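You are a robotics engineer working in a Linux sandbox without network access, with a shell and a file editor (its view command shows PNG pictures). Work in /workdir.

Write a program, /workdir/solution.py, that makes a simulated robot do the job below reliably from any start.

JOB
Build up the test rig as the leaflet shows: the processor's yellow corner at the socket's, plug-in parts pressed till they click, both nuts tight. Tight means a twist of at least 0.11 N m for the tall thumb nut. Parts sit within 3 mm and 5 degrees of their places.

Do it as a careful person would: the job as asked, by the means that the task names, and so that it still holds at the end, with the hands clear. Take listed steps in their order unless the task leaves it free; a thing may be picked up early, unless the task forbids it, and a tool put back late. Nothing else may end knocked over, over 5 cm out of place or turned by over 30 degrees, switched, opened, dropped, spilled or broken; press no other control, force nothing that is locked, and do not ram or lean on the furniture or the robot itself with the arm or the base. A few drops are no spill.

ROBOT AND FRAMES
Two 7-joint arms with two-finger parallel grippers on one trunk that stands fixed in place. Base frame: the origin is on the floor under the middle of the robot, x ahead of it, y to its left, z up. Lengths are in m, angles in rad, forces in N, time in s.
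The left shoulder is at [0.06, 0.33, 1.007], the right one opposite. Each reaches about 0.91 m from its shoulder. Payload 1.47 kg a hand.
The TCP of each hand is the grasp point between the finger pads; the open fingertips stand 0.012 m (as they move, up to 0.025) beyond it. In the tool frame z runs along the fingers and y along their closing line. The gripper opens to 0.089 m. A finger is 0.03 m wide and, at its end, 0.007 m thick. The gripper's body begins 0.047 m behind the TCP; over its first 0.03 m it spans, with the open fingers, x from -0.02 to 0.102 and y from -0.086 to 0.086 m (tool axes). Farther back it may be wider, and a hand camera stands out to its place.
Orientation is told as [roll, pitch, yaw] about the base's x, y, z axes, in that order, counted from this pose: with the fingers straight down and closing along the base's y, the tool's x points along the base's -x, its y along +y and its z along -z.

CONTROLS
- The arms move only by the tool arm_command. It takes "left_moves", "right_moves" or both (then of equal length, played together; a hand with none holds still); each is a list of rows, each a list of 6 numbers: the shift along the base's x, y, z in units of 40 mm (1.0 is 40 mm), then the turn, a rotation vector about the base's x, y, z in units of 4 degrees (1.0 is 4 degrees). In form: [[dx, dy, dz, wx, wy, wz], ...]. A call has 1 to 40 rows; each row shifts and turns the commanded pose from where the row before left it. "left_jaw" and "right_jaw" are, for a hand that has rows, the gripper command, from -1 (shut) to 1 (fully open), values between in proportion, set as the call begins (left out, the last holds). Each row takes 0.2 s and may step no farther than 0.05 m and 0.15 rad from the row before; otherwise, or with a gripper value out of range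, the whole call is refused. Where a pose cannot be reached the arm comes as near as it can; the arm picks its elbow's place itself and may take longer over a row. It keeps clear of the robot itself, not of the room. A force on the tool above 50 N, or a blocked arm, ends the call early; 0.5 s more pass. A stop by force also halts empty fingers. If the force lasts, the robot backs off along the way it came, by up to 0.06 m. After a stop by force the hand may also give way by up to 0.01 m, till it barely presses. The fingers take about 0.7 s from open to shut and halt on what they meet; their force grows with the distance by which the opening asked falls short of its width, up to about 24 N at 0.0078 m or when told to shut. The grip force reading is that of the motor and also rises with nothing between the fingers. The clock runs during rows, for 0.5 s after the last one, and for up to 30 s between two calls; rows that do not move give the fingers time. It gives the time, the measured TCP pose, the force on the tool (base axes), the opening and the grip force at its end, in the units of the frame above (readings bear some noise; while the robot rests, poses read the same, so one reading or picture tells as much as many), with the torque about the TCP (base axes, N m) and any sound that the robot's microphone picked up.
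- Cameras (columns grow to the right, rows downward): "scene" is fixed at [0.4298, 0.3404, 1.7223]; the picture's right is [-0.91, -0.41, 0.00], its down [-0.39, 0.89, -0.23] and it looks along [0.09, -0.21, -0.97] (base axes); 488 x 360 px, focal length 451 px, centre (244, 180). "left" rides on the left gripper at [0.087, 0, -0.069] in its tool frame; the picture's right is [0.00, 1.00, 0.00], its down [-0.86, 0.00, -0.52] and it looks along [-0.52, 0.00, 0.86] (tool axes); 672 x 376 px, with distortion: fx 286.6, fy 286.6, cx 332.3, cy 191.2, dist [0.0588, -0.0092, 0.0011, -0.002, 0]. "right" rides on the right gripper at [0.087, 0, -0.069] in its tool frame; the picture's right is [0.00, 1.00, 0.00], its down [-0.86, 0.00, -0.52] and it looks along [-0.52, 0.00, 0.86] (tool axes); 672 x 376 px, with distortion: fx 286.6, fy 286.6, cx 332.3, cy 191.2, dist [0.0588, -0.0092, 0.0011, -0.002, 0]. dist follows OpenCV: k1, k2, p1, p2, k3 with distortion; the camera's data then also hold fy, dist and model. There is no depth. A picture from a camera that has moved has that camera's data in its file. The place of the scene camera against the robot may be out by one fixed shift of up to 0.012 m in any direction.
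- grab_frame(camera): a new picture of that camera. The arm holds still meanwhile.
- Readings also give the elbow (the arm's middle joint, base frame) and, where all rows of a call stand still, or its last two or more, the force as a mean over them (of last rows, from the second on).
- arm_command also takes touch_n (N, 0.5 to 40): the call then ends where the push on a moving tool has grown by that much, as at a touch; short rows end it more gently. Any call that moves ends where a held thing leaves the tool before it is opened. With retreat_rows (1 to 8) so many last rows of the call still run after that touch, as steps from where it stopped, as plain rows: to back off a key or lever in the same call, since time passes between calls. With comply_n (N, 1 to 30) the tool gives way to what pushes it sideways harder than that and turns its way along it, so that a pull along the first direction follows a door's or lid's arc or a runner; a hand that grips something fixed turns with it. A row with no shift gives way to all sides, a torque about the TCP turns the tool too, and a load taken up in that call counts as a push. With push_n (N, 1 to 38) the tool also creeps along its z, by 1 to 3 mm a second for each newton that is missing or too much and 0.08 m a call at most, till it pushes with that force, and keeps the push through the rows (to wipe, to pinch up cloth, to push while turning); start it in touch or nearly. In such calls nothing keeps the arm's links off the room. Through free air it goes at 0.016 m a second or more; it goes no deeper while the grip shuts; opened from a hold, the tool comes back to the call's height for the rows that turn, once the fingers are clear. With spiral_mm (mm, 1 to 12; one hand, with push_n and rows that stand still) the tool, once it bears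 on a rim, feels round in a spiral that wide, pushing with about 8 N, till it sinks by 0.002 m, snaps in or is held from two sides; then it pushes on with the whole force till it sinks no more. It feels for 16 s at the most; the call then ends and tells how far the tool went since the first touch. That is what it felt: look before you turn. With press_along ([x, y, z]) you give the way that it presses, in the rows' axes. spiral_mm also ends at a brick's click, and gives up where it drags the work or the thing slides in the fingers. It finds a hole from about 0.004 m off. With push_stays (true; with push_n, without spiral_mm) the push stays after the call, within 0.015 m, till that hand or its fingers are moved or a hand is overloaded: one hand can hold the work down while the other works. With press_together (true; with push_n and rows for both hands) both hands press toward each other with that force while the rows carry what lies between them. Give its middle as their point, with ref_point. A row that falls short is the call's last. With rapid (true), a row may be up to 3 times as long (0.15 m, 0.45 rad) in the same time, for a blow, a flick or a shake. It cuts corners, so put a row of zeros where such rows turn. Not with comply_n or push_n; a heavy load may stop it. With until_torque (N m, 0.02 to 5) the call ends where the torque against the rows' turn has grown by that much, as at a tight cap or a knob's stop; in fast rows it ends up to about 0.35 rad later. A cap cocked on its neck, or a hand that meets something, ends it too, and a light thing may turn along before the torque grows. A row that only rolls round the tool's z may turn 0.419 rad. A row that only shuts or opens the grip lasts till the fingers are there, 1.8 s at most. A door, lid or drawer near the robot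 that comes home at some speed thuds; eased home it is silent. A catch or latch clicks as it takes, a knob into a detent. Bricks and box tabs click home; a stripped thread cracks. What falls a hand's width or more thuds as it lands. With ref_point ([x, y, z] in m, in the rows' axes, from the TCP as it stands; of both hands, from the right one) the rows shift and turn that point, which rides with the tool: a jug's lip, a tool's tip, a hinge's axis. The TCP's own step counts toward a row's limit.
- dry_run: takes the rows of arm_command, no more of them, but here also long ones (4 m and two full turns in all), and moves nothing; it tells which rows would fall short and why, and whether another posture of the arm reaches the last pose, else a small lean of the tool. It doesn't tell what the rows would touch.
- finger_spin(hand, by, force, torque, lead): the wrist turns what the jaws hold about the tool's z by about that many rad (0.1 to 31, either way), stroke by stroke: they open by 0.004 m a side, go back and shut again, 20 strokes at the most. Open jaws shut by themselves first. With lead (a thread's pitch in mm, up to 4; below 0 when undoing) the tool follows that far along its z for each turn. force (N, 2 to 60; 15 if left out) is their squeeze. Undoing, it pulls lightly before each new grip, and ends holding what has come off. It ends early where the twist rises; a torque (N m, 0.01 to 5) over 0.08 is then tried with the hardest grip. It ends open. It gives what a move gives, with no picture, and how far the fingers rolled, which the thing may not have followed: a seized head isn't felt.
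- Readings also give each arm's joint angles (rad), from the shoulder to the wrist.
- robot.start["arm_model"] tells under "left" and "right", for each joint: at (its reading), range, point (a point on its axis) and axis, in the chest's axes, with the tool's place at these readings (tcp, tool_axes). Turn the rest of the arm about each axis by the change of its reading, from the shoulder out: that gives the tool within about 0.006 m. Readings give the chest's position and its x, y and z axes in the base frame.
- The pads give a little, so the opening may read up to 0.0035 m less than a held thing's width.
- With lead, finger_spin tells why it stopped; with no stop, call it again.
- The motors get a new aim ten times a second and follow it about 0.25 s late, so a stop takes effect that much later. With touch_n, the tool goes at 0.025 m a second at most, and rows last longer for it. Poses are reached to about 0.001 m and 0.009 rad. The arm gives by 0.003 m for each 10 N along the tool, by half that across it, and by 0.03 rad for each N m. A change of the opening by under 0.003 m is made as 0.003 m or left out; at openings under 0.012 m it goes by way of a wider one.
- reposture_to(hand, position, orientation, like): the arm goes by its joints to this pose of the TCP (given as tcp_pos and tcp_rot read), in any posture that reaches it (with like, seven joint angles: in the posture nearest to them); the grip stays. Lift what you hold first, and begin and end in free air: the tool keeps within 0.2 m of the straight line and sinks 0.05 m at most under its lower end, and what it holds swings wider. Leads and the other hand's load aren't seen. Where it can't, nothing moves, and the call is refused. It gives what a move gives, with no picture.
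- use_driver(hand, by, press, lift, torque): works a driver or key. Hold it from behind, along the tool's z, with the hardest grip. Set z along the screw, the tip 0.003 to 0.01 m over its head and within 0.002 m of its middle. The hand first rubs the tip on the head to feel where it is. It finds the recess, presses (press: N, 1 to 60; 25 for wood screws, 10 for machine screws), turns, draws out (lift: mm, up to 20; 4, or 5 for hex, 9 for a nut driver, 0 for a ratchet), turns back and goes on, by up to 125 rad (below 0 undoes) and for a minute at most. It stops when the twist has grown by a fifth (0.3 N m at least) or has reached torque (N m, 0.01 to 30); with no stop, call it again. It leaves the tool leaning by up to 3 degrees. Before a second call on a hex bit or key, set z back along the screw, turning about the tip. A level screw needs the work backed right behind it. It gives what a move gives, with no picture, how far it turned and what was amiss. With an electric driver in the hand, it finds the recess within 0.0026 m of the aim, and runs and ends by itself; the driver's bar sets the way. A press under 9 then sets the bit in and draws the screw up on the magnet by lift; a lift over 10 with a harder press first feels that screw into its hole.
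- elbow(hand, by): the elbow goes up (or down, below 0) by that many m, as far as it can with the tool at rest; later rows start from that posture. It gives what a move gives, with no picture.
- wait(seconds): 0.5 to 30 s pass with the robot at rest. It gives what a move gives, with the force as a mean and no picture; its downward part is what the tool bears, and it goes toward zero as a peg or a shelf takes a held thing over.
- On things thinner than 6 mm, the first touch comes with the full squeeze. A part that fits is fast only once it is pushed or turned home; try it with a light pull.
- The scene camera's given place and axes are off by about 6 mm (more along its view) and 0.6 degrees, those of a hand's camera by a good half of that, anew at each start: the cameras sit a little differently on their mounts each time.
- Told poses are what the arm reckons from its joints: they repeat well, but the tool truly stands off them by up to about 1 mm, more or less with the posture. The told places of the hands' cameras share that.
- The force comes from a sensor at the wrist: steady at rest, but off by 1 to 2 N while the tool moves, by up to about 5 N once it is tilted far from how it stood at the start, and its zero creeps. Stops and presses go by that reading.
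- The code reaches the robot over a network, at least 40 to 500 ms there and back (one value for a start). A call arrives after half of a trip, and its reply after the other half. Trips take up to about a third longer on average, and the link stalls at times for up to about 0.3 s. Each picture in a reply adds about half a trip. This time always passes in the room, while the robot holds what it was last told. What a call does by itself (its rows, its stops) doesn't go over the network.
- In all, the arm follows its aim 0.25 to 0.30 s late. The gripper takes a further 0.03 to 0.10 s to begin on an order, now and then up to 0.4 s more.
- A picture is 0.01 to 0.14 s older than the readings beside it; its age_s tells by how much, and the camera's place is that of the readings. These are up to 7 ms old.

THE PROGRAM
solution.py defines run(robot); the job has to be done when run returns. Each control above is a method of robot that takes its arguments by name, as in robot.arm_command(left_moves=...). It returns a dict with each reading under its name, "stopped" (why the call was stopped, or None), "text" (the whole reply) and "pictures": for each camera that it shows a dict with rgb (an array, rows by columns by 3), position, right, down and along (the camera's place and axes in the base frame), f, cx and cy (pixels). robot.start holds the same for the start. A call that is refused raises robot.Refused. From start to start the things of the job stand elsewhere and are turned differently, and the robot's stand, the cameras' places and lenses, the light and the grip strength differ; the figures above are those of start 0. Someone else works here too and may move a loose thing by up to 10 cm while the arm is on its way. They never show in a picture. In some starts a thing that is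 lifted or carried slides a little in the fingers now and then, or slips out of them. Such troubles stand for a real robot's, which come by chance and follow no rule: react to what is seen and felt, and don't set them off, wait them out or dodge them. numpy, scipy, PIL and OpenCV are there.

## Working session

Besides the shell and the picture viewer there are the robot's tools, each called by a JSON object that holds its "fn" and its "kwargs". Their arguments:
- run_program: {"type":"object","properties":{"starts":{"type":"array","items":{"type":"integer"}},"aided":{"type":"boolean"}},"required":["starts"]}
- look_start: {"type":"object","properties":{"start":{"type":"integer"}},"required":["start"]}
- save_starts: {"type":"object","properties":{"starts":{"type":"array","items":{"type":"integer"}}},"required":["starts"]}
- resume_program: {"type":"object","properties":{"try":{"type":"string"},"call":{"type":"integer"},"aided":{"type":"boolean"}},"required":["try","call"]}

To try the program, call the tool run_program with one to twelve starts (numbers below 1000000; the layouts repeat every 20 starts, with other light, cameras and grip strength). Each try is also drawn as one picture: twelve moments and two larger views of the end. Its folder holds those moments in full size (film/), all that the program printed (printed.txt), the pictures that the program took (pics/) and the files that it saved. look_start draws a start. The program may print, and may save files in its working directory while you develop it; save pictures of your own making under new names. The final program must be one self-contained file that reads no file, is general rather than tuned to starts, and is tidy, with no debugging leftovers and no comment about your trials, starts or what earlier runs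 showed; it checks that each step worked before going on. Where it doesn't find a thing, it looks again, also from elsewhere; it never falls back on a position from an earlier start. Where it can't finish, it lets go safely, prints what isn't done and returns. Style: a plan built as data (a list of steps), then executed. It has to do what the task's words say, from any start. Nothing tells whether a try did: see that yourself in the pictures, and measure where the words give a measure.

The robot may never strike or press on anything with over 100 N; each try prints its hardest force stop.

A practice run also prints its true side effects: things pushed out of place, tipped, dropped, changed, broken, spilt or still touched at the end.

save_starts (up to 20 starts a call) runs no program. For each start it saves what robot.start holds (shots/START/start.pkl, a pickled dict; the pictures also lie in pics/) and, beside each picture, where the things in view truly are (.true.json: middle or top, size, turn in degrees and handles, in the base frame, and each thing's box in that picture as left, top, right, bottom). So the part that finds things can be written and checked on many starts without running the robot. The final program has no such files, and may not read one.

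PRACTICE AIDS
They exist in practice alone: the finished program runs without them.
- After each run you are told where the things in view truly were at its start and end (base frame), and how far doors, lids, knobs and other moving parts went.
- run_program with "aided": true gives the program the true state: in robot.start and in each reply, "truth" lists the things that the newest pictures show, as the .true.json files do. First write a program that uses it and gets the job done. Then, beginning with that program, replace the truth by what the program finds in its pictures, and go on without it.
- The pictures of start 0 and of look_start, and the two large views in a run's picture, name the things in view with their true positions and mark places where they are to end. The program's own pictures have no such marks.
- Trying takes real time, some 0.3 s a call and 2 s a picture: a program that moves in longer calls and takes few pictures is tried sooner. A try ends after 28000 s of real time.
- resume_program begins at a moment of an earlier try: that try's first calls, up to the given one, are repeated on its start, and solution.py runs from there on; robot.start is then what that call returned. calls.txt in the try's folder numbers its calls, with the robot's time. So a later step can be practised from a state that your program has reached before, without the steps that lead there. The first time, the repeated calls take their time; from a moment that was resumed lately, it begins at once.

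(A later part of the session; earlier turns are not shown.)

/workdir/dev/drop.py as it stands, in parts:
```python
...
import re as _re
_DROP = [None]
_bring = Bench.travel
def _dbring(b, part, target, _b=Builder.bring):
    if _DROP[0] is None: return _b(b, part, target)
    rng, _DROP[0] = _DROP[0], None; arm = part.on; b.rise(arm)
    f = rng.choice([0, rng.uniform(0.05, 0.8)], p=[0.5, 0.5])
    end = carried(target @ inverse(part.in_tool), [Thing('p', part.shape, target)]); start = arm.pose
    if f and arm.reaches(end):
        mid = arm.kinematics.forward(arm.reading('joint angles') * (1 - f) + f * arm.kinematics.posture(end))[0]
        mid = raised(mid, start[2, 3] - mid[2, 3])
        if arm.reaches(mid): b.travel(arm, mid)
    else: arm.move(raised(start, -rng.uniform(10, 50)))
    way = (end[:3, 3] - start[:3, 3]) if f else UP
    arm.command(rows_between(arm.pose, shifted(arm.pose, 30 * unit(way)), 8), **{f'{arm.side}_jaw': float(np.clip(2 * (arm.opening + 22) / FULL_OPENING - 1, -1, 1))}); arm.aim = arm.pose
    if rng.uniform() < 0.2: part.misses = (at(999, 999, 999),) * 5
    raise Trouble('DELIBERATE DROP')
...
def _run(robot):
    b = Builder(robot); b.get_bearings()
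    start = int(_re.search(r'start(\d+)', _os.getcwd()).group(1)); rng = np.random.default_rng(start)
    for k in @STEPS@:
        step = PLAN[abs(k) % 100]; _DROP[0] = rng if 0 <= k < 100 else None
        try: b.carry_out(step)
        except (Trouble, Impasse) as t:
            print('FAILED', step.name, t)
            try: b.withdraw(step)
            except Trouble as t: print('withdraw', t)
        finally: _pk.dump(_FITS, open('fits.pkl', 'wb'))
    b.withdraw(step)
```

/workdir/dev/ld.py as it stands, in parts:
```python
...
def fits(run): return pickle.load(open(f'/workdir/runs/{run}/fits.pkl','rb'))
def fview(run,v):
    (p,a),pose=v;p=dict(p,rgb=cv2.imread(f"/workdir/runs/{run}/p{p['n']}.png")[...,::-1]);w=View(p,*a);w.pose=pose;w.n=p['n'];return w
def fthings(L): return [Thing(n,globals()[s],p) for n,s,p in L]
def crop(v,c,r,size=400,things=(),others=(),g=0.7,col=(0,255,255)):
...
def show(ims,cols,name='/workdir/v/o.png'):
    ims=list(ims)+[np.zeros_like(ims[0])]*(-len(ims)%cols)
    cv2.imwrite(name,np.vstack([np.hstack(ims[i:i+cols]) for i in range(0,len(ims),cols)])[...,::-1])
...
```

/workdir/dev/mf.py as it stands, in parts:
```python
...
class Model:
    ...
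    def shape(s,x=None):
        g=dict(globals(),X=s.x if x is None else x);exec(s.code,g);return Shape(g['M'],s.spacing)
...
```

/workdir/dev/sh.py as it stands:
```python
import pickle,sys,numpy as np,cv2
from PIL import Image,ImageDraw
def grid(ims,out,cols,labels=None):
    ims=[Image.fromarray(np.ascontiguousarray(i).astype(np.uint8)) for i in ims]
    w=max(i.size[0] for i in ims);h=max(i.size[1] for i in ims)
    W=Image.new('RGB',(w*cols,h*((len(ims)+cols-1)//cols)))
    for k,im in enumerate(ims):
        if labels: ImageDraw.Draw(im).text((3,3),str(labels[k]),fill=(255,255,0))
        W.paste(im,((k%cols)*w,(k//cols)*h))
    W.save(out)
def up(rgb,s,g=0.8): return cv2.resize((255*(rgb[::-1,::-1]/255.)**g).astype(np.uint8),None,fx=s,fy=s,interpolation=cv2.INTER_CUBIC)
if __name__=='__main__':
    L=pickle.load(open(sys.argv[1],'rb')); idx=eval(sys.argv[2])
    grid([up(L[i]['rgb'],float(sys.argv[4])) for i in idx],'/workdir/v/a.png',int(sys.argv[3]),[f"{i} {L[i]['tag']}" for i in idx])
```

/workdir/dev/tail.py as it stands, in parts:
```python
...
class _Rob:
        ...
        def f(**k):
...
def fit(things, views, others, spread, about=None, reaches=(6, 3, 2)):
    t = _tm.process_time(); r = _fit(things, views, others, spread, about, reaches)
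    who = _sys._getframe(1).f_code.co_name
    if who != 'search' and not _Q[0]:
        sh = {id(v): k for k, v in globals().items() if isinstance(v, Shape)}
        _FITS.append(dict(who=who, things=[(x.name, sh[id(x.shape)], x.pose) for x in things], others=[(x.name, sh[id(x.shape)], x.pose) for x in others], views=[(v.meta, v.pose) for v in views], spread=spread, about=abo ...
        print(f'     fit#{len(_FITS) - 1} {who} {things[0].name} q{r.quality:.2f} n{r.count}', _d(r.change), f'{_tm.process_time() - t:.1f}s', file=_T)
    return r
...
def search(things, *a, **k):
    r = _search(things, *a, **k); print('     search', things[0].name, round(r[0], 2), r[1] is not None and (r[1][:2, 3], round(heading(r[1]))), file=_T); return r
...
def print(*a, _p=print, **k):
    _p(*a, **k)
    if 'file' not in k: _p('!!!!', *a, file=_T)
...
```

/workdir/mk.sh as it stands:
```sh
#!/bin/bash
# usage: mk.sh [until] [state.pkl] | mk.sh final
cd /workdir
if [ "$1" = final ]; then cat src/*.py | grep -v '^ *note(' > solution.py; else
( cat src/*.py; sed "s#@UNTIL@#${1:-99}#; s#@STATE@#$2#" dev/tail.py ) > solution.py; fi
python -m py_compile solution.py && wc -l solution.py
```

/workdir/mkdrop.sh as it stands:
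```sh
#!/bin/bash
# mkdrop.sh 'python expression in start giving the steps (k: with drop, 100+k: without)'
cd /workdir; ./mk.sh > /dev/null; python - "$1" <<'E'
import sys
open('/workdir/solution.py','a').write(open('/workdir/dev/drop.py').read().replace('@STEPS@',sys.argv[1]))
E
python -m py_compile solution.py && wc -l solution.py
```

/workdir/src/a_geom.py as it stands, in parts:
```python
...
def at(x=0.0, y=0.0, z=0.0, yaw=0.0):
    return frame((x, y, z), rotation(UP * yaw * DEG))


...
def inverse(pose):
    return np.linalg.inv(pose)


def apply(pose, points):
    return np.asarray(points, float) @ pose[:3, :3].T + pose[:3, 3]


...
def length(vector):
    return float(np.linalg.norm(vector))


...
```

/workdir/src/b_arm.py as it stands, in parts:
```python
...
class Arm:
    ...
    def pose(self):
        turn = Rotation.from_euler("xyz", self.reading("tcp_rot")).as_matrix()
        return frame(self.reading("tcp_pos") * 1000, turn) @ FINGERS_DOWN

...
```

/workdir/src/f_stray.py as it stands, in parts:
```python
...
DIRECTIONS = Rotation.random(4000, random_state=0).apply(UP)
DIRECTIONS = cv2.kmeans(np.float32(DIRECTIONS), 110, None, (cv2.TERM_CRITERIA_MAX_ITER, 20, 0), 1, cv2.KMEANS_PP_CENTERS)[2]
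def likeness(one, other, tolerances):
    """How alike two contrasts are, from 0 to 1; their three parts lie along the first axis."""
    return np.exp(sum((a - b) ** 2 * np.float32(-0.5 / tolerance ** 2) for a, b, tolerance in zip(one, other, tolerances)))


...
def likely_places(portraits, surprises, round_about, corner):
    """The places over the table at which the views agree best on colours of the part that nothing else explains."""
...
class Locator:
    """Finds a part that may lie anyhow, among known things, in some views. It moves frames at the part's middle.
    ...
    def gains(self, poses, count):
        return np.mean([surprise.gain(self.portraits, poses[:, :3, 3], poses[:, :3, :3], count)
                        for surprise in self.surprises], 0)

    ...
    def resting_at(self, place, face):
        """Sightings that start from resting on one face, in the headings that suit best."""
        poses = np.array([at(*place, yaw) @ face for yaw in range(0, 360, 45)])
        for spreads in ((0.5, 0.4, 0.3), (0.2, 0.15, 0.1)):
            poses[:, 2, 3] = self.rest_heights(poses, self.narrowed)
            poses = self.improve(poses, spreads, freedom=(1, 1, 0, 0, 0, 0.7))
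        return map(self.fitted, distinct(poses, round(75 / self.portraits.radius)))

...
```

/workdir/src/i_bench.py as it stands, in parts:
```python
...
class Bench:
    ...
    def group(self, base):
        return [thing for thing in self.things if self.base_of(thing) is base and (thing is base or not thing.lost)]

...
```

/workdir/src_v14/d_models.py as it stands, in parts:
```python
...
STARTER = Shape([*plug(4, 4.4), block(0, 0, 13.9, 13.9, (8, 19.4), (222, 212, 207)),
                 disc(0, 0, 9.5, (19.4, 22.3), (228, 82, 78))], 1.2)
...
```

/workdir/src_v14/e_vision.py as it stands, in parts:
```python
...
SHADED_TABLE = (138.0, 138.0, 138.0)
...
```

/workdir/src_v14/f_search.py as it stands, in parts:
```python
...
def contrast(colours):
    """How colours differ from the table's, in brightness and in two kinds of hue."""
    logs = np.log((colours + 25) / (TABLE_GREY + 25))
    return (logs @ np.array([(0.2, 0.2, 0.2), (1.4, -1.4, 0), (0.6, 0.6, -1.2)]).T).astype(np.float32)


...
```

```bash
cd /workdir && cat dev/lf.py; cat dev/tail.py; cat s2.sh tr.sh; grep -l pushed runs/*/printed.txt | tail
```

```text
import os;os.environ['OMP_NUM_THREADS']='1';os.environ['OPENBLAS_NUM_THREADS']='1'
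exec(open('/workdir/dev/ld.py').read())
import time,multiprocessing as mp
cv2.setNumThreads(1)
def job(a):
    run,k=a.split('#');run=run.replace(':','_start');f=fits(run)[int(k)];V=[fview(run,v) for v in f['views']];T=fthings(f['things'])[0];O=fthings(f['others']);t=time.time()
    st=[s for s in PLAN if s.shape is T.shape and not any(is_close(o.pose,h,3,5) for o in O if o.shape is T.shape for h in s.seats(O[0]))][0];H=st.seats(O[0])+[o.pose@st.stored for o in O if o.name==st.store];r=Locator(T.shape,V,O,f['corner'],H).find(f['last']);N=Thing('p',T.shape,r.pose)
    return f"{a} q{r.quality:.2f} s{r.score:.0f} {N.middle} tilt {np.arccos(r.pose[2,2].clip(-1,1))/DEG:.0f} moved {length(N.middle-T.middle):.1f} {angle_between(N.pose,T.pose):.0f} {time.time()-t:.0f}s",[crop(v,N.middle,length(T.shape.high-T.shape.low)*0.5+8,200,[N]*i,O) for v in best_views(V,N.middle,1) for i in (0,1)]
if __name__=='__main__':
    with mp.Pool(2) as P: o=P.map(job,sys.argv[1:],1)
    for l,_ in o: print(l)
    show([i for _,I in o for i in I],min(8,2*len(o)))


# ======== dev tail
import pickle as _pk, time as _tm, sys as _sys, os as _os, traceback as _tb
np.set_printoptions(suppress=True, precision=2, linewidth=200)
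_T = open('trace.txt', 'w', buffering=1); _N = [0, 0]; _B = [None]; _FITS = []; _Q = [0]
def note(*a): print('   *', *[round(x, 2) if isinstance(x, float) else x for x in a], file=_T)
def _d(six): return np.r_[six[:3], six[3:] / DEG]
class _Rob:
    def __init__(s, r): s.r = r; s.start = r.start; s.Refused = r.Refused
    def __getattr__(s, n):
        if n.startswith('__') or n == 'r': raise AttributeError(n)
        def f(**k):
            try: rep = getattr(s.r, n)(**k)
            except s.r.Refused as e:
                print('REFUSED', n, e, file=_T); raise
            _N[0] += 1
            if n == 'grab_frame':
                _N[1] += 1; p = rep['pictures'][k['camera']]; p['n'] = _N[0]
                cv2.imwrite(f'p{_N[0]}.png', p['rgb'][..., ::-1], [cv2.IMWRITE_PNG_COMPRESSION, 1])
                print(_N[0], 'pic', k['camera'], *[(t['centre'], t.get('yaw'), t.get('tilt')) for t in rep.get('truth', []) if _B[0] and _B[0] in t['name']], file=_T); return rep
            h = k.get('hand') or ('left' if 'left_moves' in k else 'right')
            o = {a: (round(b, 2) if isinstance(b, float) else b) for a, b in k.items() if not a.endswith('moves') and a not in ('hand', 'position', 'orientation', 'like', 'press_along')}
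            extra = ' | '.join(l for l in rep['text'].split('\n') if not l.startswith(('time', 'left_', 'right_', 'chest', 'left joints', 'right joints', 'stops so')) and l.strip())
            print(_N[0], f"{rep['time']:.0f}s", n[:4], h[0], o or '', np.array(rep[h + '_tcp_pos']) * 1000, 'F', np.array(rep[h + '_force']), 'w', round(rep[h + '_width'] * 1000, 1), extra[:400], file=_T)
            return rep
        return f
_vi = View.__init__
def _vinit(s, picture, *a):
    _vi(s, picture, *a); s.meta = ({k: v for k, v in picture.items() if k != 'rgb'}, a)
View.__init__ = _vinit
_fit = fit
def fit(things, views, others, spread, about=None, reaches=(6, 3, 2)):
    t = _tm.process_time(); r = _fit(things, views, others, spread, about, reaches)
    who = _sys._getframe(1).f_code.co_name
    if who != 'search' and not _Q[0]:
        sh = {id(v): k for k, v in globals().items() if isinstance(v, Shape)}
        _FITS.append(dict(who=who, things=[(x.name, sh[id(x.shape)], x.pose) for x in things], others=[(x.name, sh[id(x.shape)], x.pose) for x in others], views=[(v.meta, v.pose) for v in views], spread=spread, about=about, reaches=reaches, motion=r.motion))
        print(f'     fit#{len(_FITS) - 1} {who} {things[0].name} q{r.quality:.2f} n{r.count}', _d(r.change), f'{_tm.process_time() - t:.1f}s', file=_T)
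    return r
_search = search
def search(things, *a, **k):
    r = _search(things, *a, **k); print('     search', things[0].name, round(r[0], 2), r[1] is not None and (r[1][:2, 3], round(heading(r[1]))), file=_T); return r
_mf = Builder.moves_for
def _moves(s, step, part):
    t = _tm.process_time(); M = _mf(s, step, part)
    print('     route', *[a.__name__ for a, r in M], *[(r.arm.side[0], round(r.cost, 1), 'w%.1f/%.1f' % (r.width, r.opening), 'g' * int(r.grounded), 'slant', round(np.arccos(-(part.pose @ r.grip)[2, 2].clip(-1, 1)) / DEG), round(np.arccos(-(r.target @ r.grip)[2, 2].clip(-1, 1)) / DEG), r.grip[:3, 3].round(), r.grip[:3, 2].round(1)) for r in (M[0][1], M[0][1].onward) if r], f'{_tm.process_time() - t:.1f}s', file=_T); return M
Builder.moves_for = _moves
_lf = Locator.find
def _lfind(s, last):
    t = _tm.process_time(); _Q[0] = 1
    try: r = _lf(s, last)
    finally: _Q[0] = 0
    sh = {id(v): k for k, v in globals().items() if isinstance(v, Shape)}
    _FITS.append(dict(who='locate', things=[('part', sh[id(s.shape)], r.pose)], others=[(x.name, sh[id(x.shape)], x.pose) for x in s.others], views=[(v.meta, v.pose) for v in s.views], last=last, corner=s.corner, homes=s.homes, motion=np.eye(4)))
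    print(f'     * locate#{len(_FITS) - 1} q{r.quality:.2f} s{r.score:.0f}', apply(r.pose, s.shape.middle), 'tilt', round(np.arccos(r.pose[2, 2].clip(-1, 1)) / DEG), f'{_tm.process_time() - t:.1f}s', file=_T); return r
Locator.find = _lfind
_cal = calibrate
def calibrate(arm, *a):
    _cal(arm, *a); note('mount', arm.side, _d(untwist(inverse(CAMERA_MOUNT) @ arm.mount)))
class _P(_pk.Pickler):
    def persistent_id(s, o):
        if isinstance(o, Shape): return next(k for k, v in globals().items() if v is o)
        if isinstance(o, _Rob): return 'ROBOT'
        if isinstance(o, type) and globals().get(o.__name__) is o: return o.__name__
class _U(_pk.Unpickler):
    def persistent_load(s, k): return globals()[k]
def _save(b, name):
    for t in b.things: t.views = ()
    keep = [(v, v.image) for v in b.overviews]
    for v, im in keep: v.image = im.astype(np.float16)
    rep = b.link.reply; b.link.reply = {k: v for k, v in rep.items() if k != 'pictures'}
    with open(name, 'wb') as f: _P(f).dump((b, _N[0]))
    b.link.reply = rep
    for v, im in keep: v.image = im
_co = Builder.carry_out
def _carry(s, step):
    k = [x.name for x in PLAN].index(step.name)
    if k < _FROM: return True
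    if k >= _UNTIL: raise Impasse('until')
    if k == 0: note('easel', s.easel.pose[:2, 3], heading(s.easel.pose), 'rig', s.rig.pose[:2, 3], [a.balance for a in s.arms], [k for k in s.link.reply if not k.startswith(('left', 'right'))])
    _B[0] = dict(processor='test processor', cooler='processor cooler').get(step.name, step.name.replace('first ', '').replace('second ', ''))
    print(f'==== {k} {step.name} (call {_N[0]})', file=_T); _save(s, f'state{k}.pkl'); return _co(s, step)
Builder.carry_out = _carry
_run = run; _FROM = 0; _UNTIL = int('@UNTIL@'); _STATE = '@STATE@'
def print(*a, _p=print, **k):
    _p(*a, **k)
    if 'file' not in k: _p('!!!!', *a, file=_T)
def run(robot):
    global ROBOT, _FROM
    ROBOT = _Rob(robot)
    if _STATE:
        b, _N[0] = _U(open(_STATE, 'rb')).load(); _FROM = int(_STATE.split('state')[-1][:-4])
        for v in b.overviews: v.image = v.image.astype(np.float32)
        b.arms[0].other, b.arms[1].other = b.arms[::-1]; b.table_corner = b.rig.middle[:2] - (225, 310); b.stores = {t.name: t for t in b.things[1:3]}
        Builder.__init__ = lambda s, r: s.__dict__.update(b.__dict__); Builder.get_bearings = lambda s: None
    try: _run(ROBOT)
    except Exception: print(_tb.format_exc()[-900:])
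    finally: _pk.dump(_FITS, open('fits.pkl', 'wb')); print('cpu', round(_tm.process_time()))
#!/bin/bash
# s2.sh run [from to]: recovery summary
./tr.sh $1 ${2:-0} ${3:-99} '====|!!!!|route|\* (locate|short|measured|room|touch|spiral|pressed|seated|wiggled|pushed)|thud|crack|REFUSED' 190 | sed -E 's/array//g; s/ \* //; s/ \[[-0-9. ]+\]$/&/; s/(touch [-0-9.]+) .*/\1/; s/.*(heard: [a-z, ]*).*/\1/' | awk '/^(====| route|!!!!|locate)/{printf "\n%s", $0; next}{printf " | %s", $0}'; echo
#!/bin/bash
# tr.sh run from to [grep]
sed -n "/==== $2 /,/==== $3 /p" /workdir/runs/$1/trace.txt | sed -E 's/ (left|right) joints allow[^|]*//; s/np.float64//g; s/ +/ /g; s/\[ /[/g; s/ [0-9.]+s$//; s/the force on the tool changed.*/TOUCH/' | grep -E "${4:-.}" | cut -c1-${5:-200}
```

```bash
cd /workdir && cat src/e_vision.py
```

```text
# ---------------------------------------------------------------- vision

TABLE_GREY = 160.0  # pictures are scaled so that the bare table has this value
SHADED_TABLE = (138.0, 138.0, 138.0)
DIM_BRIGHTNESS = (np.eye(3) - 0.5 / 3).astype(np.float32)  # shadows change brightness more than hue


class View:
    """One picture, with its lens and the camera's pose."""

    def __init__(self, picture, tool, opening, mount, balance):
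        self.tool, self.pose, self.fingers = tool, tool @ mount, fingers(tool, opening)
        self.image = picture["rgb"].astype(np.float32) * np.float32(balance)
        self.unhidden = None
        self.size = np.array(self.image.shape[1::-1])
        self.focal = picture["f"]
        self.lens = np.array([[self.focal, 0, picture["cx"]], [0, picture.get("fy", self.focal), picture["cy"]], [0, 0, 1]])
        self.distortion = np.array(picture.get("dist", np.zeros(5)), float)

    def project(self, points):
        """Pixels of points; those that are far outside the picture get -1000."""
        x, y, z = np.moveaxis(apply(inverse(self.pose), points), -1, 0)
        outside = (z < 10) | (np.hypot(x, y) > 1.6 * z)
        z = np.where(outside, 1e6, z)
        x, y = x / z, y / z
        k1, k2, p1, p2, _ = self.distortion
        r2 = x * x + y * y
        radial = 1 + r2 * (k1 + k2 * r2)
        flat = np.stack([x * radial + 2 * p1 * x * y + p2 * (r2 + 2 * x * x),
                         y * radial + 2 * p2 * x * y + p1 * (r2 + 2 * y * y)], -1)
        return np.where(outside[..., None], -1000, flat * self.lens.diagonal()[:2] + self.lens[:2, 2])

    def inside(self, pixels, margin=0):
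        return ((pixels >= margin) & (pixels <= self.size - 1 - margin)).all(-1)

    def shows(self, pixels):
        """Which pixels are in the picture and not hidden by the fingers."""
        if self.unhidden is None:
            coarse = np.stack(np.meshgrid(*[np.arange(1.5, size, 4) for size in self.size]), -1)
            self.unhidden = cv2.erode(np.float32(self.render(coarse, self.fingers)[2] < 0), np.ones((5, 5)))
        return cv2.remap(self.unhidden, np.float32((pixels - 1.5) / 4), None, cv2.INTER_LINEAR) > 0.99

    def sample(self, pixels):
        return cv2.remap(self.image, pixels.astype(np.float32), None, cv2.INTER_LINEAR,
                         borderMode=cv2.BORDER_REPLICATE)

    def render(self, pixels, things):
        """Colour, depth and index of the thing that each pixel should show (-1 for the table)."""
        layout = pixels.shape[:-1]
        flat = cv2.undistortPoints(pixels.reshape(-1, 1, 2).astype(float), self.lens, self.distortion)[:, 0]
        rays = np.c_[flat, np.ones(len(flat))]
        colour = np.tile(SHADED_TABLE, (len(rays), 1))
        depth, owner = np.full(len(rays), 1e4), np.full(len(rays), -1)
        for index, thing in enumerate(things):
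            to_camera = inverse(self.pose) @ thing.pose
            near = self._covered(flat, apply(to_camera, thing.shape.corners))
            if not len(near):
                continue
            eye, near_flat = inverse(to_camera)[:3, 3], flat[near]
            for prism in thing.shape.prisms:
                tried = near[self._covered(near_flat, apply(to_camera, prism.corners))]
                if not len(tried):
                    continue
                slope = rays[tried] @ (to_camera[:3, :3] @ prism.normals.T) + 1e-12
                reach = (prism.offsets - prism.normals @ eye) / slope
                entries = np.where(slope < 0, reach, -np.inf)
                entry = entries.max(1)
                hit = (entry > 0) & (entry < np.where(slope > 0, reach, np.inf).min(1)) & (entry < depth[tried])
                light = np.interp(prism.normals @ thing.pose[2, :3], (0, 1), (thing.shape.side_light, 1))
                colour[tried[hit]] = light[entries[hit].argmax(1), None] * prism.colour
                depth[tried[hit]], owner[tried[hit]] = entry[hit], index
        return colour.reshape(*layout, 3), depth.reshape(layout), owner.reshape(layout)

    @staticmethod
    def _covered(flat, corners):
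        if corners[:, 2].min() < 1:
            return np.arange(len(flat) if corners[:, 2].max() > 1 else 0)
        seen = corners[:, :2] / corners[:, 2:]
        (left, top), (right, bottom) = seen.min(0), seen.max(0)
        return np.flatnonzero((flat[:, 0] >= left) & (flat[:, 0] <= right) & (flat[:, 1] >= top) & (flat[:, 1] <= bottom))


class Edges:
    """A thing's visible edge points in one view, and how well each matches at shifts across its edge."""

    PROFILE = np.arange(-4.75, 5, 0.5)  # pixels across an edge
    BLUR = np.exp(-0.5 * (np.arange(-2, 2.1, 0.5) / 0.85) ** 2)

    def __init__(self, view, thing, others, reach):
        shape, scene = thing.shape, [thing, *others, *view.fingers]
        to_eye = apply(inverse(thing.pose), view.pose[:3, 3]) - shape.points
        points = apply(thing.pose, shape.points)
        pixels = view.project(points)
        along = view.project(apply(thing.pose, shape.points + 0.1 * shape.tangents)) - pixels
        depths = apply(inverse(view.pose), points)[:, 2]
        facing = np.maximum(*[(to_eye * normals).sum(1) for normals in shape.faces]) > 0
        chosen = np.flatnonzero(facing & view.inside(pixels, 6) & (np.hypot(*along.T) * depths > 0.025 * view.focal))
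        self.view, self.points = view, points[:0]
        if len(chosen):
            chosen = chosen[view.render(pixels[chosen], scene)[1] > depths[chosen] - 0.3]
        if not len(chosen):
            return
        pixels, along = pixels[chosen], along[chosen] / np.hypot(*along[chosen].T)[:, None]
        across = along[:, ::-1] * (1, -1)
        drawn, _, owner = view.render(pixels[:, None] + across[:, None] * self.PROFILE[:, None], scene)
        middle = len(self.PROFILE) // 2
        clear = (np.linalg.norm(drawn[:, middle] - drawn[:, middle - 1], axis=1) > 18) & (owner <= len(others)).all(1)
        self.chosen, self.points, self.pixels, self.across = chosen[clear], points[chosen[clear]], pixels[clear], across[clear]
        if len(self.points):
            self._match(drawn[clear], along[clear], reach)

    def _match(self, drawn, along, reach):
        windows = np.lib.stride_tricks.sliding_window_view
        expected = windows(drawn @ DIM_BRIGHTNESS, len(self.BLUR), 1) @ (self.BLUR / self.BLUR.sum())
        expected -= expected.mean(1, keepdims=True)
        width, steps = expected.shape[1], int(2 * reach) + 1
        offsets = (np.arange(width + 2 * steps) - (width - 1) / 2 - steps) * 0.5
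        line = self.pixels[:, None] + self.across[:, None] * offsets[:, None]
        seen = np.mean([self.view.sample(line + k * along[:, None]) for k in (-1, 0, 1)], 0) @ DIM_BRIGHTNESS
        seen = windows(seen, width, 1)
        seen = seen - seen.mean(-1, keepdims=True)
        energy = (expected ** 2).sum((1, 2))[:, None]
        self.scores = np.einsum("nskw,nwk->ns", seen, expected) / np.sqrt(
            energy * ((seen ** 2).sum((2, 3)) + 0.03 * energy + 3 * width * 1.2 ** 2))
        self.shifts = np.arange(-steps, steps + 1) * 0.5
        before, here, after = self.scores[:, :-2], self.scores[:, 1:-1], self.scores[:, 2:]
        self.strengths = np.where((here > before) & (here >= after), np.clip((here - 0.5) / 0.4, 0, 1) ** 2, 0)
        self.peaks = self.shifts[1:-1] + 0.25 * (after - before) / np.maximum(2 * here - before - after, 1e-6)

    def travel(self, motion):
        """How many pixels across their edges a motion takes the points."""
        return ((self.view.project(apply(motion, self.points)) - self.pixels) * self.across).sum(-1)

    def pull(self, moved, width):
        """For each point, the way left to the matching peaks near it, and their weight."""
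        ways = self.peaks - moved[:, None]
        weights = self.strengths * np.exp(-0.5 * (ways / width) ** 2)
        total = weights.sum(1) + 1e-9
        return (weights * ways).sum(1) / total, total / (total + 0.15) * weights.max(1) ** 0.25


@dataclass
class Fit:
    motion: np.ndarray  # takes the things to where they are seen
    change: np.ndarray  # the same as a twist of the frame that the fit went by
    information: np.ndarray  # on that twist
    quality: float  # how well the edges in view match, 0 to 1
    count: int  # how many edge points are in view

    def move(self, things):
        for thing in things:
            thing.pose = self.motion @ thing.pose


def moved(things, motion):
    return [Thing(thing.name, thing.shape, motion @ thing.pose) for thing in things]


def fit(things, views, others, spread, about=None, reaches=(6, 3, 2)):
    """Moves a rigid group onto its edges in the views, with six spreads (mm, degrees) as the prior.

    The spreads are counted in the frame `about`, by default the base's axes at the first thing's middle.
    """
    about = at(*things[0].middle) if about is None else about
    prior = np.diag(1 / (np.array(spread) * (1, 1, 1, DEG, DEG, DEG)) ** 2)
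    nudges = np.diag([0.01] * 3 + [1e-4] * 3)
    six, information = np.zeros(6), np.zeros((6, 6))
    for reach in reaches:
        drawn_at = about @ twist(six)
        group = moved(things, drawn_at @ inverse(about))
        sets = [Edges(view, thing, [other for other in (*group, *others) if other is not thing], reach)
                for view in views for thing in group]
        sets = [edges for edges in sets if len(edges.points)]
        if not sets:
            return Fit(np.eye(4), np.zeros(6), np.zeros((6, 6)), 0.0, 0)

        def travels(change):
            return [edges.travel(about @ twist(change) @ inverse(drawn_at)) for edges in sets]

        jacobian = np.array([np.concatenate(travels(six + nudge)) / nudge.max() for nudge in nudges]).T
        for width in np.geomspace(0.6 * reach, 0.6, 8):
            ways, weights = np.hstack([edges.pull(gone, width) for edges, gone in zip(sets, travels(six))])
            weights /= 0.8 ** 2 * max(1, len(weights) / 300)
            information = jacobian.T * weights @ jacobian
            six = six + np.linalg.solve(information + prior, jacobian.T @ (weights * ways) - prior @ six)
    matches = np.concatenate([(edges.scores * (np.abs(edges.shifts - gone[:, None]) < 0.8)).max(1)
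                              for edges, gone in zip(sets, travels(six))])
    quality = float(np.clip((matches - 0.3) / 0.5, 0, 1).mean())
    return Fit(about @ twist(six) @ inverse(about), six, information, quality, len(matches))
```

```bash
cd /workdir && grep -c "\* pushed" runs/*/trace.txt | grep -v ':0' | tail; cat > dev/y7.py <<'E'
exec(open('/workdir/dev/ld.py').read())
run='026_start27';f=fits(run)[86];V=[fview(run,v) for v in f['views']];O=fthings(f['others'])
c=np.array([501,202,751.])
print(f['last'][:3,3],len(V))
show([crop(v,c,30,330) for v in V],4)
L=Locator(STARTER,V,O,f['corner'],f.get('homes',[]))
print(np.array(likely_places(L.portraits,L.surprises,apply(f['last'],STARTER.middle)[:2],f['corner'])))
for face in L.FACES:
    for s in L.resting_at(c,face): print(round(s.score),round(s.quality,2),s.pose[:3,3],s.pose[2,:3],L.gains(s.pose[None],240))
E
python dev/y7.py
```

```text
runs/015_start5/trace.txt:1
runs/026_start24/trace.txt:7
runs/026_start25/trace.txt:1
[519.65 179.28 850.43] 4
[[509.63 207.3  743.  ]
 [507.63 195.3  750.  ]
 [489.63 111.3  757.  ]
 [501.63 171.3  743.  ]
 [497.63 203.3  757.  ]
 [547.63 127.3  771.  ]
 [501.63 133.3  757.  ]
 [507.63 183.3  771.  ]
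 [491.63 123.3  771.  ]
 [513.63 131.3  757.  ]]
0 0 [501.03 202.75 746.28] [-0.06 -0.02  1.  ] [-34.58]
1 0 [501.   202.75 746.28] [-0.02  0.06  1.  ] [-31.6]
1 0 [499.82 202.7  746.49] [-0.05 -0.07  1.  ] [-30.5]
1 0 [502.74 203.45 746.57] [ 0.21 -0.17  0.96] [-33.63]
1 0 [501.37 203.05 746.47] [ 0.06 -0.08  1.  ] [-33.7]
5655 0.31 [500.59 202.97 751.55] [-0.   -0.03 -1.  ] [22.84]
4359 0.24 [500.63 202.91 751.53] [-0.01  0.02 -1.  ] [17.15]
27 0.01 [501.39 203.16 748.88] [ 0.29  0.22 -0.93] [-0.65]
2673 0.16 [500.72 203.29 750.78] [-0.01  0.13 -0.99] [12.53]
11 0.01 [500.26 201.07 748.83] [ 0.37 -0.2  -0.91] [-6.12]
-20 0.01 [504.74 200.98 747.84] [-0.11  0.99 -0.12] [-0.17]
-54 0.01 [508.71 203.65 747.49] [-0.13  0.94 -0.31] [1.64]
-50 0.0 [502.63 199.29 747.06] [-0.28  0.95  0.11] [-20.26]
-48 0.01 [505.87 203.68 744.1 ] [ 0.06  0.99 -0.11] [-2.14]
-5 0.01 [503.47 200.01 747.45] [ 0.11  0.99 -0.06] [-10.06]
-96 0.0 [508.48 201.64 750.34] [ 0.09 -0.99  0.06] [-21.04]
-26 0.01 [504.71 201.23 747.75] [ 0.13 -0.99 -0.1 ] [-5.]
-74 0.0 [506.83 201.27 742.52] [ 0.04 -1.    0.06] [-13.15]
-17 0.01 [498.94 201.46 748.35] [-0.04 -0.97  0.26] [-25.66]
-64 0.0 [498.77 205.78 747.2 ] [-0.16 -0.98  0.07] [-32.87]
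-56 0.0 [503.24 205.15 747.43] [-0.99  0.11  0.03] [-25.38]
-57 0.0 [501.86 201.35 747.56] [-0.99  0.06  0.16] [-21.23]
-137 0.0 [506.31 197.06 747.59] [-1.    0.04  0.  ] [-23.09]
-147 0.0 [503.03 195.65 746.26] [-0.99 -0.09  0.04] [-28.41]
-72 0.0 [498.32 200.44 748.14] [-1.    0.04  0.07] [-31.73]
-65 0.02 [506.08 199.82 746.2 ] [ 0.92  0.11 -0.38] [2.84]
-43 0.0 [502.06 201.06 747.55] [ 0.99 -0.08  0.13] [-26.94]
-125 0.0 [507.37 203.64 745.25] [ 0.99 -0.14 -0.02] [-23.29]
-146 0.0 [504.95 195.97 748.07] [ 0.96 -0.23  0.18] [-40.07]
-31 0.01 [502.99 200.51 746.82] [ 0.99 -0.11 -0.06] [-11.89]
```

View /workdir/v/o.png

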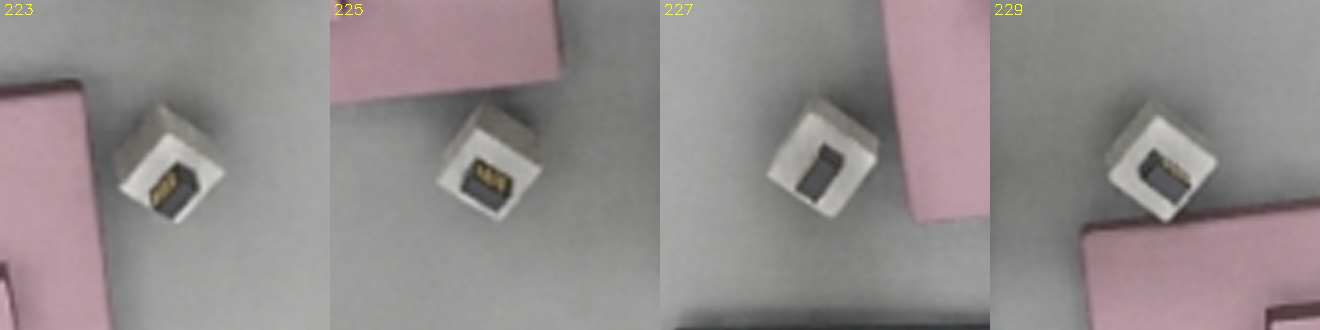

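```bash
cd /workdir && ls runs | grep -E '^02[3-9]' | tr '\n' ' '; cat > dev/y8.py <<'E'
import os;os.environ['OMP_NUM_THREADS']='1';os.environ['OPENBLAS_NUM_THREADS']='1'
exec(open('/workdir/dev/ld.py').read())
import re,multiprocessing as mp
cv2.setNumThreads(1)
def job(run):
    out=[];F=fits(run);tr=open(f'/workdir/runs/{run}/trace.txt').read().split('\n');truth=None;name=''
    for l in tr:
        if l.startswith('===='): name=l.split('(')[0][5:];truth=None
        if ' pic ' in l:
            m=re.findall(r'\(\[([-0-9., ]+)\]',l)
            if m: truth=[np.array(eval(x))*1000 for x in m]
            else: truth=None
        m=re.search(r'locate#(\d+) q([0-9.]+)',l)
        if m and int(m.group(1))<len(F):
            f=F[int(m.group(1))];V=[fview(run,v) for v in f['views']];T=fthings(f['things'])[0];O=fthings(f['others'])
            L=Locator(T.shape,V,O,f['corner'],f.get('homes',[]));pose=T.pose@at(*T.shape.middle)
            q=fit([T],V,O,(3,3,3,8,8,8),reaches=(2,)).quality;g=L.gains(pose[None],240)[0];P=L.portraits
            ks=[(DIRECTIONS@(inverse(pose)@v.pose)[:3,3]).argmax() for v in V]
            a=np.mean([np.maximum(P.weights[k],0).sum() for k in ks])
            b=np.mean([(np.maximum(P.weights[k],0)*(1-likeness(P.contrasts[k],contrast(np.array(SHADED_TABLE)),(0.2,0.13,0.13)))).sum() for k in ks])
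            d=min(length(t-T.middle) for t in truth) if truth else -1
            out.append(f'{run}#{m.group(1)} {name[:18]:18} d{d:4.0f} q{q:.2f} old{g/a:.2f} new{g/b:.2f} ratio{b/a:.2f}')
    return out
runs=[d.split('/')[-2] for d in sorted(glob.glob('/workdir/runs/02[3-6]*/fits.pkl'))]
with mp.Pool(2) as P:
    for o in P.map(job,runs,1):
        for l in o: print(l)
E
time python dev/y8.py > /tmp/y8.txt; wc -l /tmp/y8.txt; echo FALSE; awk '{d=$0; sub(/.* d */,"",d); split(d,a," "); if ((a[1]>8 || a[1]<0) && substr(a[2],2)+0>0.45) print}' /tmp/y8.txt | head -60
```

```text
023_start44 024_start38 024_start39 024_start44 024_start45 025_start38 025_start44 025_start45 025_start51 026_start24 026_start25 026_start26 026_start27 026_start28 026_start29 026_start30 026_start31 125 /tmp/y8.txt
FALSE
026_start25#105 13 graphics card   d  21 q0.46 old0.44 new0.57 ratio0.77
026_start25#109 13 graphics card   d 193 q0.58 old0.19 new0.24 ratio0.78
026_start25#110 13 graphics card   d 204 q0.74 old0.12 new0.16 ratio0.76
026_start25#111 13 graphics card   d 298 q0.87 old0.01 new0.01 ratio0.78
026_start25#112 13 graphics card   d 384 q0.46 old0.11 new0.13 ratio0.82
026_start25#113 13 graphics card   d  23 q0.51 old0.00 new0.00 ratio0.72
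026_start26#124 6 fan              d  -1 q0.93 old0.55 new0.59 ratio0.93
026_start27#93 11 start module    d 105 q0.78 old-0.03 new-0.06 ratio0.57
026_start27#94 11 start module    d 292 q0.59 old0.05 new0.10 ratio0.50
026_start30#109 6 fan              d  -1 q0.98 old0.36 new0.38 ratio0.93
026_start30#126 6 fan              d  -1 q0.95 old0.61 new0.65 ratio0.93
026_start30#131 6 fan              d  -1 q0.78 old0.43 new0.46 ratio0.93
026_start31#178 12 beeper          d 847 q0.47 old-0.05 new-0.05 ratio0.93
026_start31#179 12 beeper          d 847 q0.97 old0.05 new0.05 ratio0.93
026_start31#180 12 beeper          d 859 q0.68 old0.11 new0.12 ratio0.94
026_start31#182 12 beeper          d 960 q0.80 old0.05 new0.05 ratio0.93
026_start31#183 12 beeper          d1029 q0.54 old0.14 new0.15 ratio0.92
real	1m36.144s
user	2m43.034s
sys	0m6.971s
```

```bash
cd /workdir && awk '{d=$0; sub(/.* d */,"",d); split(d,a," "); if ((a[1]<=8 && a[1]>=0)) print}' /tmp/y8.txt | sed -E 's/^[^ ]+ //' | sort -k1,1n | awk '{k=$1; o=$(NF-2); sub(/old/,"",o); n=$(NF-1); sub(/new/,"",n); if(!(k in mo)||o<mo[k])mo[k]=o; if(!(k in mn)||n<mn[k])mn[k]=n; c[k]++; r[k]=$NF; nm[k]=$2" "$3} END{for(k in c)print k,nm[k],c[k],mo[k],mn[k],r[k]}' | sort -n; grep "start module" /tmp/y8.txt
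```

```text
0 long heat 2 0.41 0.41 ratio1.00
1 square heat 2 0.39 0.39 ratio1.00
2 processor d 9 0.55 1.64 ratio0.34
3 cooler d 3 0.20 0.80 ratio0.23
4 first thumb 3 0.19 0.19 ratio1.00
7 first memory 7 0.49 0.49 ratio0.99
8 second memory 15 0.47 0.47 ratio0.99
9 clock module 4 0.30 0.34 ratio0.99
10 code display 4 0.60 0.61 ratio0.99
11 start module 3 0.47 0.92 ratio0.53
12 beeper d 3 0.61 0.65 ratio0.93
13 graphics card 22 0.49 0.60 ratio0.82
14 network card 6 0.36 0.47 ratio0.69
15 flash drive 10 0.21 0.21 ratio0.97
026_start27#86 11 start module    d 114 q0.00 old0.00 new0.00 ratio0.46
026_start27#87 11 start module    d 140 q0.38 old-0.06 new-0.12 ratio0.48
026_start27#88 11 start module    d 163 q0.00 old-0.00 new-0.01 ratio0.54
026_start27#89 11 start module    d 209 q0.00 old0.00 new0.00 ratio0.56
026_start27#90 11 start module    d 243 q0.00 old0.00 new0.00 ratio0.49
026_start27#91 11 start module    d 269 q0.00 old0.00 new0.00 ratio0.55
026_start27#92 11 start module    d 105 q0.00 old0.00 new0.00 ratio0.52
026_start27#93 11 start module    d 105 q0.78 old-0.03 new-0.06 ratio0.57
026_start27#94 11 start module    d 292 q0.59 old0.05 new0.10 ratio0.50
026_start31#132 11 start module    d   1 q0.93 old0.58 new1.09 ratio0.53
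026_start31#149 11 start module    d   1 q0.85 old0.50 new0.99 ratio0.50
026_start31#150 11 start module    d   1 q0.86 old0.47 new0.92 ratio0.51
```

```bash
cd /workdir && sed -i 's/    if rng.uniform() < 0.2: part.misses/    if rng.uniform() < 0.2 or _FORCE[0]: part.misses/; s/^_DROP = \[None\]/_DROP = [None]; _FORCE = [False]/; s/_DROP\[0\] = rng if 0 <= k < 100 else None/_DROP[0] = rng if 0 <= k < 100 or k >= 200 else None; _FORCE[0] = k >= 200/' dev/drop.py && ./mkdrop.sh '{24:[107,108,13],25:[107,8,13],26:[207,208,215],28:[200,209,214]}[start]'
```

```text
2411 solution.py
```

{"fn": "run_program", "kwargs": {"starts": [24,25,26,28], "aided": true}}

```text
start 24: the program ran to its end; ended at 241 s after 135 calls; force stops 0; side effects: none; picture: runs/027_start24/film.png
truly, at the start (base frame, m): test rig middle [0.597, 0.076, 0.76], turned -89.0 degrees; test processor middle [0.505, -0.103, 0.76], turned -87.0 degrees; processor cooler middle [0.653, -0.112, 0.752], turned 114.0 degrees; memory module middle [0.63, 0.301, 0.765], turned -179.0 degrees; memory module middle [0.672, 0.302, 0.765], turned -179.0 degrees; graphics card middle [0.764, 0.304, 0.783], turned -89.0 degrees; network card middle [0.711, 0.336, 0.778], turned -89.0 degrees; flash drive middle [0.718, 0.256, 0.788], turned -89.0 degrees; round beeper middle [0.529, 0.342, 0.758], turned -89.0 degrees; start module middle [0.531, 0.262, 0.759], turned -89.0 degrees; code display middle [0.577, 0.343, 0.765], turned -89.0 degrees; clock module middle [0.579, 0.263, 0.765], turned -89.0 degrees; square heat sink middle [0.811, -0.179, 0.747], turned -59.0 degrees; long heat sink middle [0.784, 0.124, 0.746], turned -164.0 degrees; tall thumb nut middle [0.488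, -0.155, 0.764], turned 93.0 degrees; tall thumb nut middle [0.528, -0.19, 0.764], turned 93.0 degrees
truly, at the end (base frame, m): test rig middle [0.597, 0.076, 0.76], turned -89.0 degrees; test processor middle [0.505, -0.103, 0.76], turned -87.0 degrees; processor cooler middle [0.653, -0.112, 0.752], turned 114.0 degrees; memory module middle [0.568, -0.009, 0.778], turned -90.0 degrees; memory module middle [0.568, 0.013, 0.778], turned -89.0 degrees; graphics card middle [0.691, 0.089, 0.796], turned -89.0 degrees; network card middle [0.71, 0.336, 0.778], turned -89.0 degrees; flash drive middle [0.716, 0.255, 0.788], turned -89.0 degrees; round beeper middle [0.528, 0.342, 0.758], turned -89.0 degrees; start module middle [0.529, 0.262, 0.759], turned -89.0 degrees; code display middle [0.576, 0.343, 0.765], turned -89.0 degrees; clock module middle [0.577, 0.263, 0.765], turned -89.0 degrees; square heat sink middle [0.811, -0.179, 0.747], turned -59.0 degrees; long heat sink middle [0.784, 0.124, 0.746], turned -164.0 degrees; tall thumb nut middle [0.488, -0.155, 0.764], turned 93.0 degrees; tall thumb nut middle [0.528, -0.19, 0.764], turned 93.0 degrees
graphics card: DELIBERATE DROP
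cpu 59

start 25: the program ran to its end; ended at 578 s after 249 calls; force stops 0; side effects: none; picture: runs/027_start25/film.png
truly, at the start (base frame, m): test rig middle [0.546, -0.032, 0.76], turned -89.0 degrees; test processor middle [0.443, -0.204, 0.76], turned -93.0 degrees; processor cooler middle [0.535, -0.218, 0.752], turned -91.0 degrees; memory module middle [0.567, 0.181, 0.765], turned 176.0 degrees; memory module middle [0.609, 0.178, 0.765], turned 176.0 degrees; graphics card middle [0.701, 0.172, 0.783], turned -94.0 degrees; network card middle [0.651, 0.209, 0.778], turned -94.0 degrees; flash drive middle [0.65, 0.129, 0.788], turned -94.0 degrees; round beeper middle [0.47, 0.23, 0.758], turned -94.0 degrees; start module middle [0.464, 0.151, 0.759], turned -94.0 degrees; code display middle [0.517, 0.227, 0.765], turned -94.0 degrees; clock module middle [0.513, 0.148, 0.765], turned -94.0 degrees; square heat sink middle [0.702, -0.016, 0.747], turned -15.0 degrees; long heat sink middle [0.715, -0.196, 0.746], turned 51.0 degrees; tall thumb nut middle [0.421, -0.253, 0.764], turned 87.0 degrees; tall thumb nut middle [0.457, -0.291, 0.764], turned 87.0 degrees
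truly, at the end (base frame, m): test rig middle [0.546, -0.032, 0.76], turned -89.0 degrees; test processor middle [0.443, -0.204, 0.76], turned -93.0 degrees; processor cooler middle [0.586, -0.27, 0.752], turned -79.0 degrees; memory module middle [0.517, -0.116, 0.778], turned -89.0 degrees; memory module middle [0.517, -0.094, 0.778], turned -90.0 degrees; graphics card middle [0.641, -0.019, 0.796], turned -90.0 degrees; network card middle [0.65, 0.209, 0.778], turned -94.0 degrees; flash drive middle [0.652, 0.128, 0.788], turned -94.0 degrees; square heat sink middle [0.702, -0.016, 0.747], turned -15.0 degrees; long heat sink middle [0.715, -0.196, 0.746], turned 51.0 degrees; tall thumb nut middle [0.421, -0.253, 0.764], turned 87.0 degrees; tall thumb nut middle [0.457, -0.291, 0.764], turned 87.0 degrees; cooler fan middle [0.646, -0.24, 0.746], turned -79.0 degrees; processor holder middle [0.441, -0.242, 0.749], turned -93.0 degrees; steel thumb nut middle [0.635, 0.54, 0.747], turned 90.0 degrees; steel thumb nut middle [0.665, 0.505, 0.747], turned 90.0 degrees
second memory module: DELIBERATE DROP
graphics card: DELIBERATE DROP
graphics card: the left arm fell short
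graphics card: the left arm fell short
graphics card: the left arm fell short
cpu 176

start 26: the program ran to its end; ended at 1027 s after 402 calls; force stops 0; side effects: none; picture: runs/027_start26/film.png
truly, at the start (base frame, m): test rig middle [0.6, -0.083, 0.76], turned -89.0 degrees; test processor middle [0.42, -0.196, 0.76], turned -88.0 degrees; processor cooler middle [0.52, -0.292, 0.752], turned -98.0 degrees; memory module middle [0.581, 0.143, 0.765], turned 179.0 degrees; memory module middle [0.623, 0.142, 0.765], turned 179.0 degrees; graphics card middle [0.715, 0.14, 0.783], turned -91.0 degrees; network card middle [0.664, 0.174, 0.778], turned -91.0 degrees; flash drive middle [0.667, 0.094, 0.788], turned -91.0 degrees; round beeper middle [0.482, 0.188, 0.758], turned -91.0 degrees; start module middle [0.48, 0.108, 0.759], turned -91.0 degrees; code display middle [0.53, 0.187, 0.765], turned -91.0 degrees; clock module middle [0.528, 0.107, 0.765], turned -91.0 degrees; square heat sink middle [0.729, -0.315, 0.747], turned -70.0 degrees; long heat sink middle [0.732, -0.259, 0.746], turned 153.0 degrees; tall thumb nut middle [0.402, -0.248, 0.764], turned 92.0 degrees; tall thumb nut middle [0.441, -0.282, 0.764], turned 92.0 degrees
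truly, at the end (base frame, m): test rig middle [0.6, -0.083, 0.76], turned -89.0 degrees; test processor middle [0.42, -0.196, 0.76], turned -88.0 degrees; processor cooler middle [0.52, -0.292, 0.752], turned -98.0 degrees; memory module middle [0.58, 0.144, 0.765], turned 178.0 degrees; memory module middle [0.571, -0.145, 0.778], turned -90.0 degrees; graphics card middle [0.714, 0.139, 0.783], turned -92.0 degrees; network card middle [0.663, 0.174, 0.778], turned -92.0 degrees; flash drive middle [0.667, -0.155, 0.801], turned -89.0 degrees; clock module middle [0.527, 0.107, 0.765], turned -92.0 degrees; square heat sink middle [0.729, -0.315, 0.747], turned -70.0 degrees; long heat sink middle [0.732, -0.259, 0.746], turned 153.0 degrees; tall thumb nut middle [0.441, -0.282, 0.764], turned 92.0 degrees; cooler fan middle [0.646, -0.269, 0.746], turned -59.0 degrees; processor holder middle [0.421, -0.234, 0.749], turned -88.0 degrees
first memory module: DELIBERATE DROP
second memory module: DELIBERATE DROP
FAILED second memory module there is no way to move it
flash drive: DELIBERATE DROP
flash drive: it did not click home
flash drive: it did not click home
flash drive: it did not click home
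cpu 258

start 28: the program ran to its end; ended at 832 s after 333 calls; force stops 0; side effects: none; picture: runs/027_start28/film.png
truly, at the start (base frame, m): test rig middle [0.42, -0.032, 0.76], turned -89.0 degrees; test processor middle [0.329, -0.199, 0.76], turned -100.0 degrees; processor cooler middle [0.451, -0.222, 0.752], turned -18.0 degrees; memory module middle [0.408, 0.191, 0.765], turned 177.0 degrees; memory module middle [0.45, 0.189, 0.765], turned 177.0 degrees; graphics card middle [0.542, 0.185, 0.783], turned -93.0 degrees; network card middle [0.492, 0.221, 0.778], turned -93.0 degrees; flash drive middle [0.492, 0.14, 0.788], turned -93.0 degrees; clock module middle [0.354, 0.157, 0.765], turned -93.0 degrees; square heat sink middle [0.575, -0.203, 0.747], turned -124.0 degrees; long heat sink middle [0.583, -0.019, 0.746], turned 95.0 degrees; tall thumb nut middle [0.3, -0.246, 0.764], turned 80.0 degrees; tall thumb nut middle [0.331, -0.288, 0.764], turned 80.0 degrees; cooler fan middle [0.575, -0.271, 0.746], turned 70.0 degrees; card holder middle [0.428, 0.19, 0.748], turned -93.0 degrees; front panel middle [0.712, 0.385, 0.803], turned -90.0 degrees
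truly, at the end (base frame, m): test rig middle [0.42, -0.032, 0.76], turned -89.0 degrees; test processor middle [0.329, -0.199, 0.76], turned -100.0 degrees; processor cooler middle [0.451, -0.222, 0.752], turned -18.0 degrees; graphics card middle [0.542, 0.185, 0.783], turned -93.0 degrees; network card middle [0.474, 0.018, 0.791], turned -88.0 degrees; flash drive middle [0.491, 0.14, 0.788], turned -93.0 degrees; clock module middle [0.323, -0.069, 0.778], turned -90.0 degrees; square heat sink middle [0.575, -0.203, 0.747], turned -124.0 degrees; tall thumb nut middle [0.3, -0.246, 0.764], turned 80.0 degrees; tall thumb nut middle [0.331, -0.288, 0.764], turned 80.0 degrees; cooler fan middle [0.575, -0.271, 0.746], turned 70.0 degrees; processor holder middle [0.321, -0.237, 0.749], turned -100.0 degrees; drive comb middle [0.55, 0.625, 0.748], turned -90.0 degrees; server lid middle [0.6, 0.385, 0.754], turned 0.0 degrees; card holder middle [0.427, 0.19, 0.748], turned -93.0 degrees; server frame middle [0.68, 0.595, 0.807], turned -90.0 degrees
long heat sink: DELIBERATE DROP
clock module: DELIBERATE DROP
network card: DELIBERATE DROP
cpu 296
```

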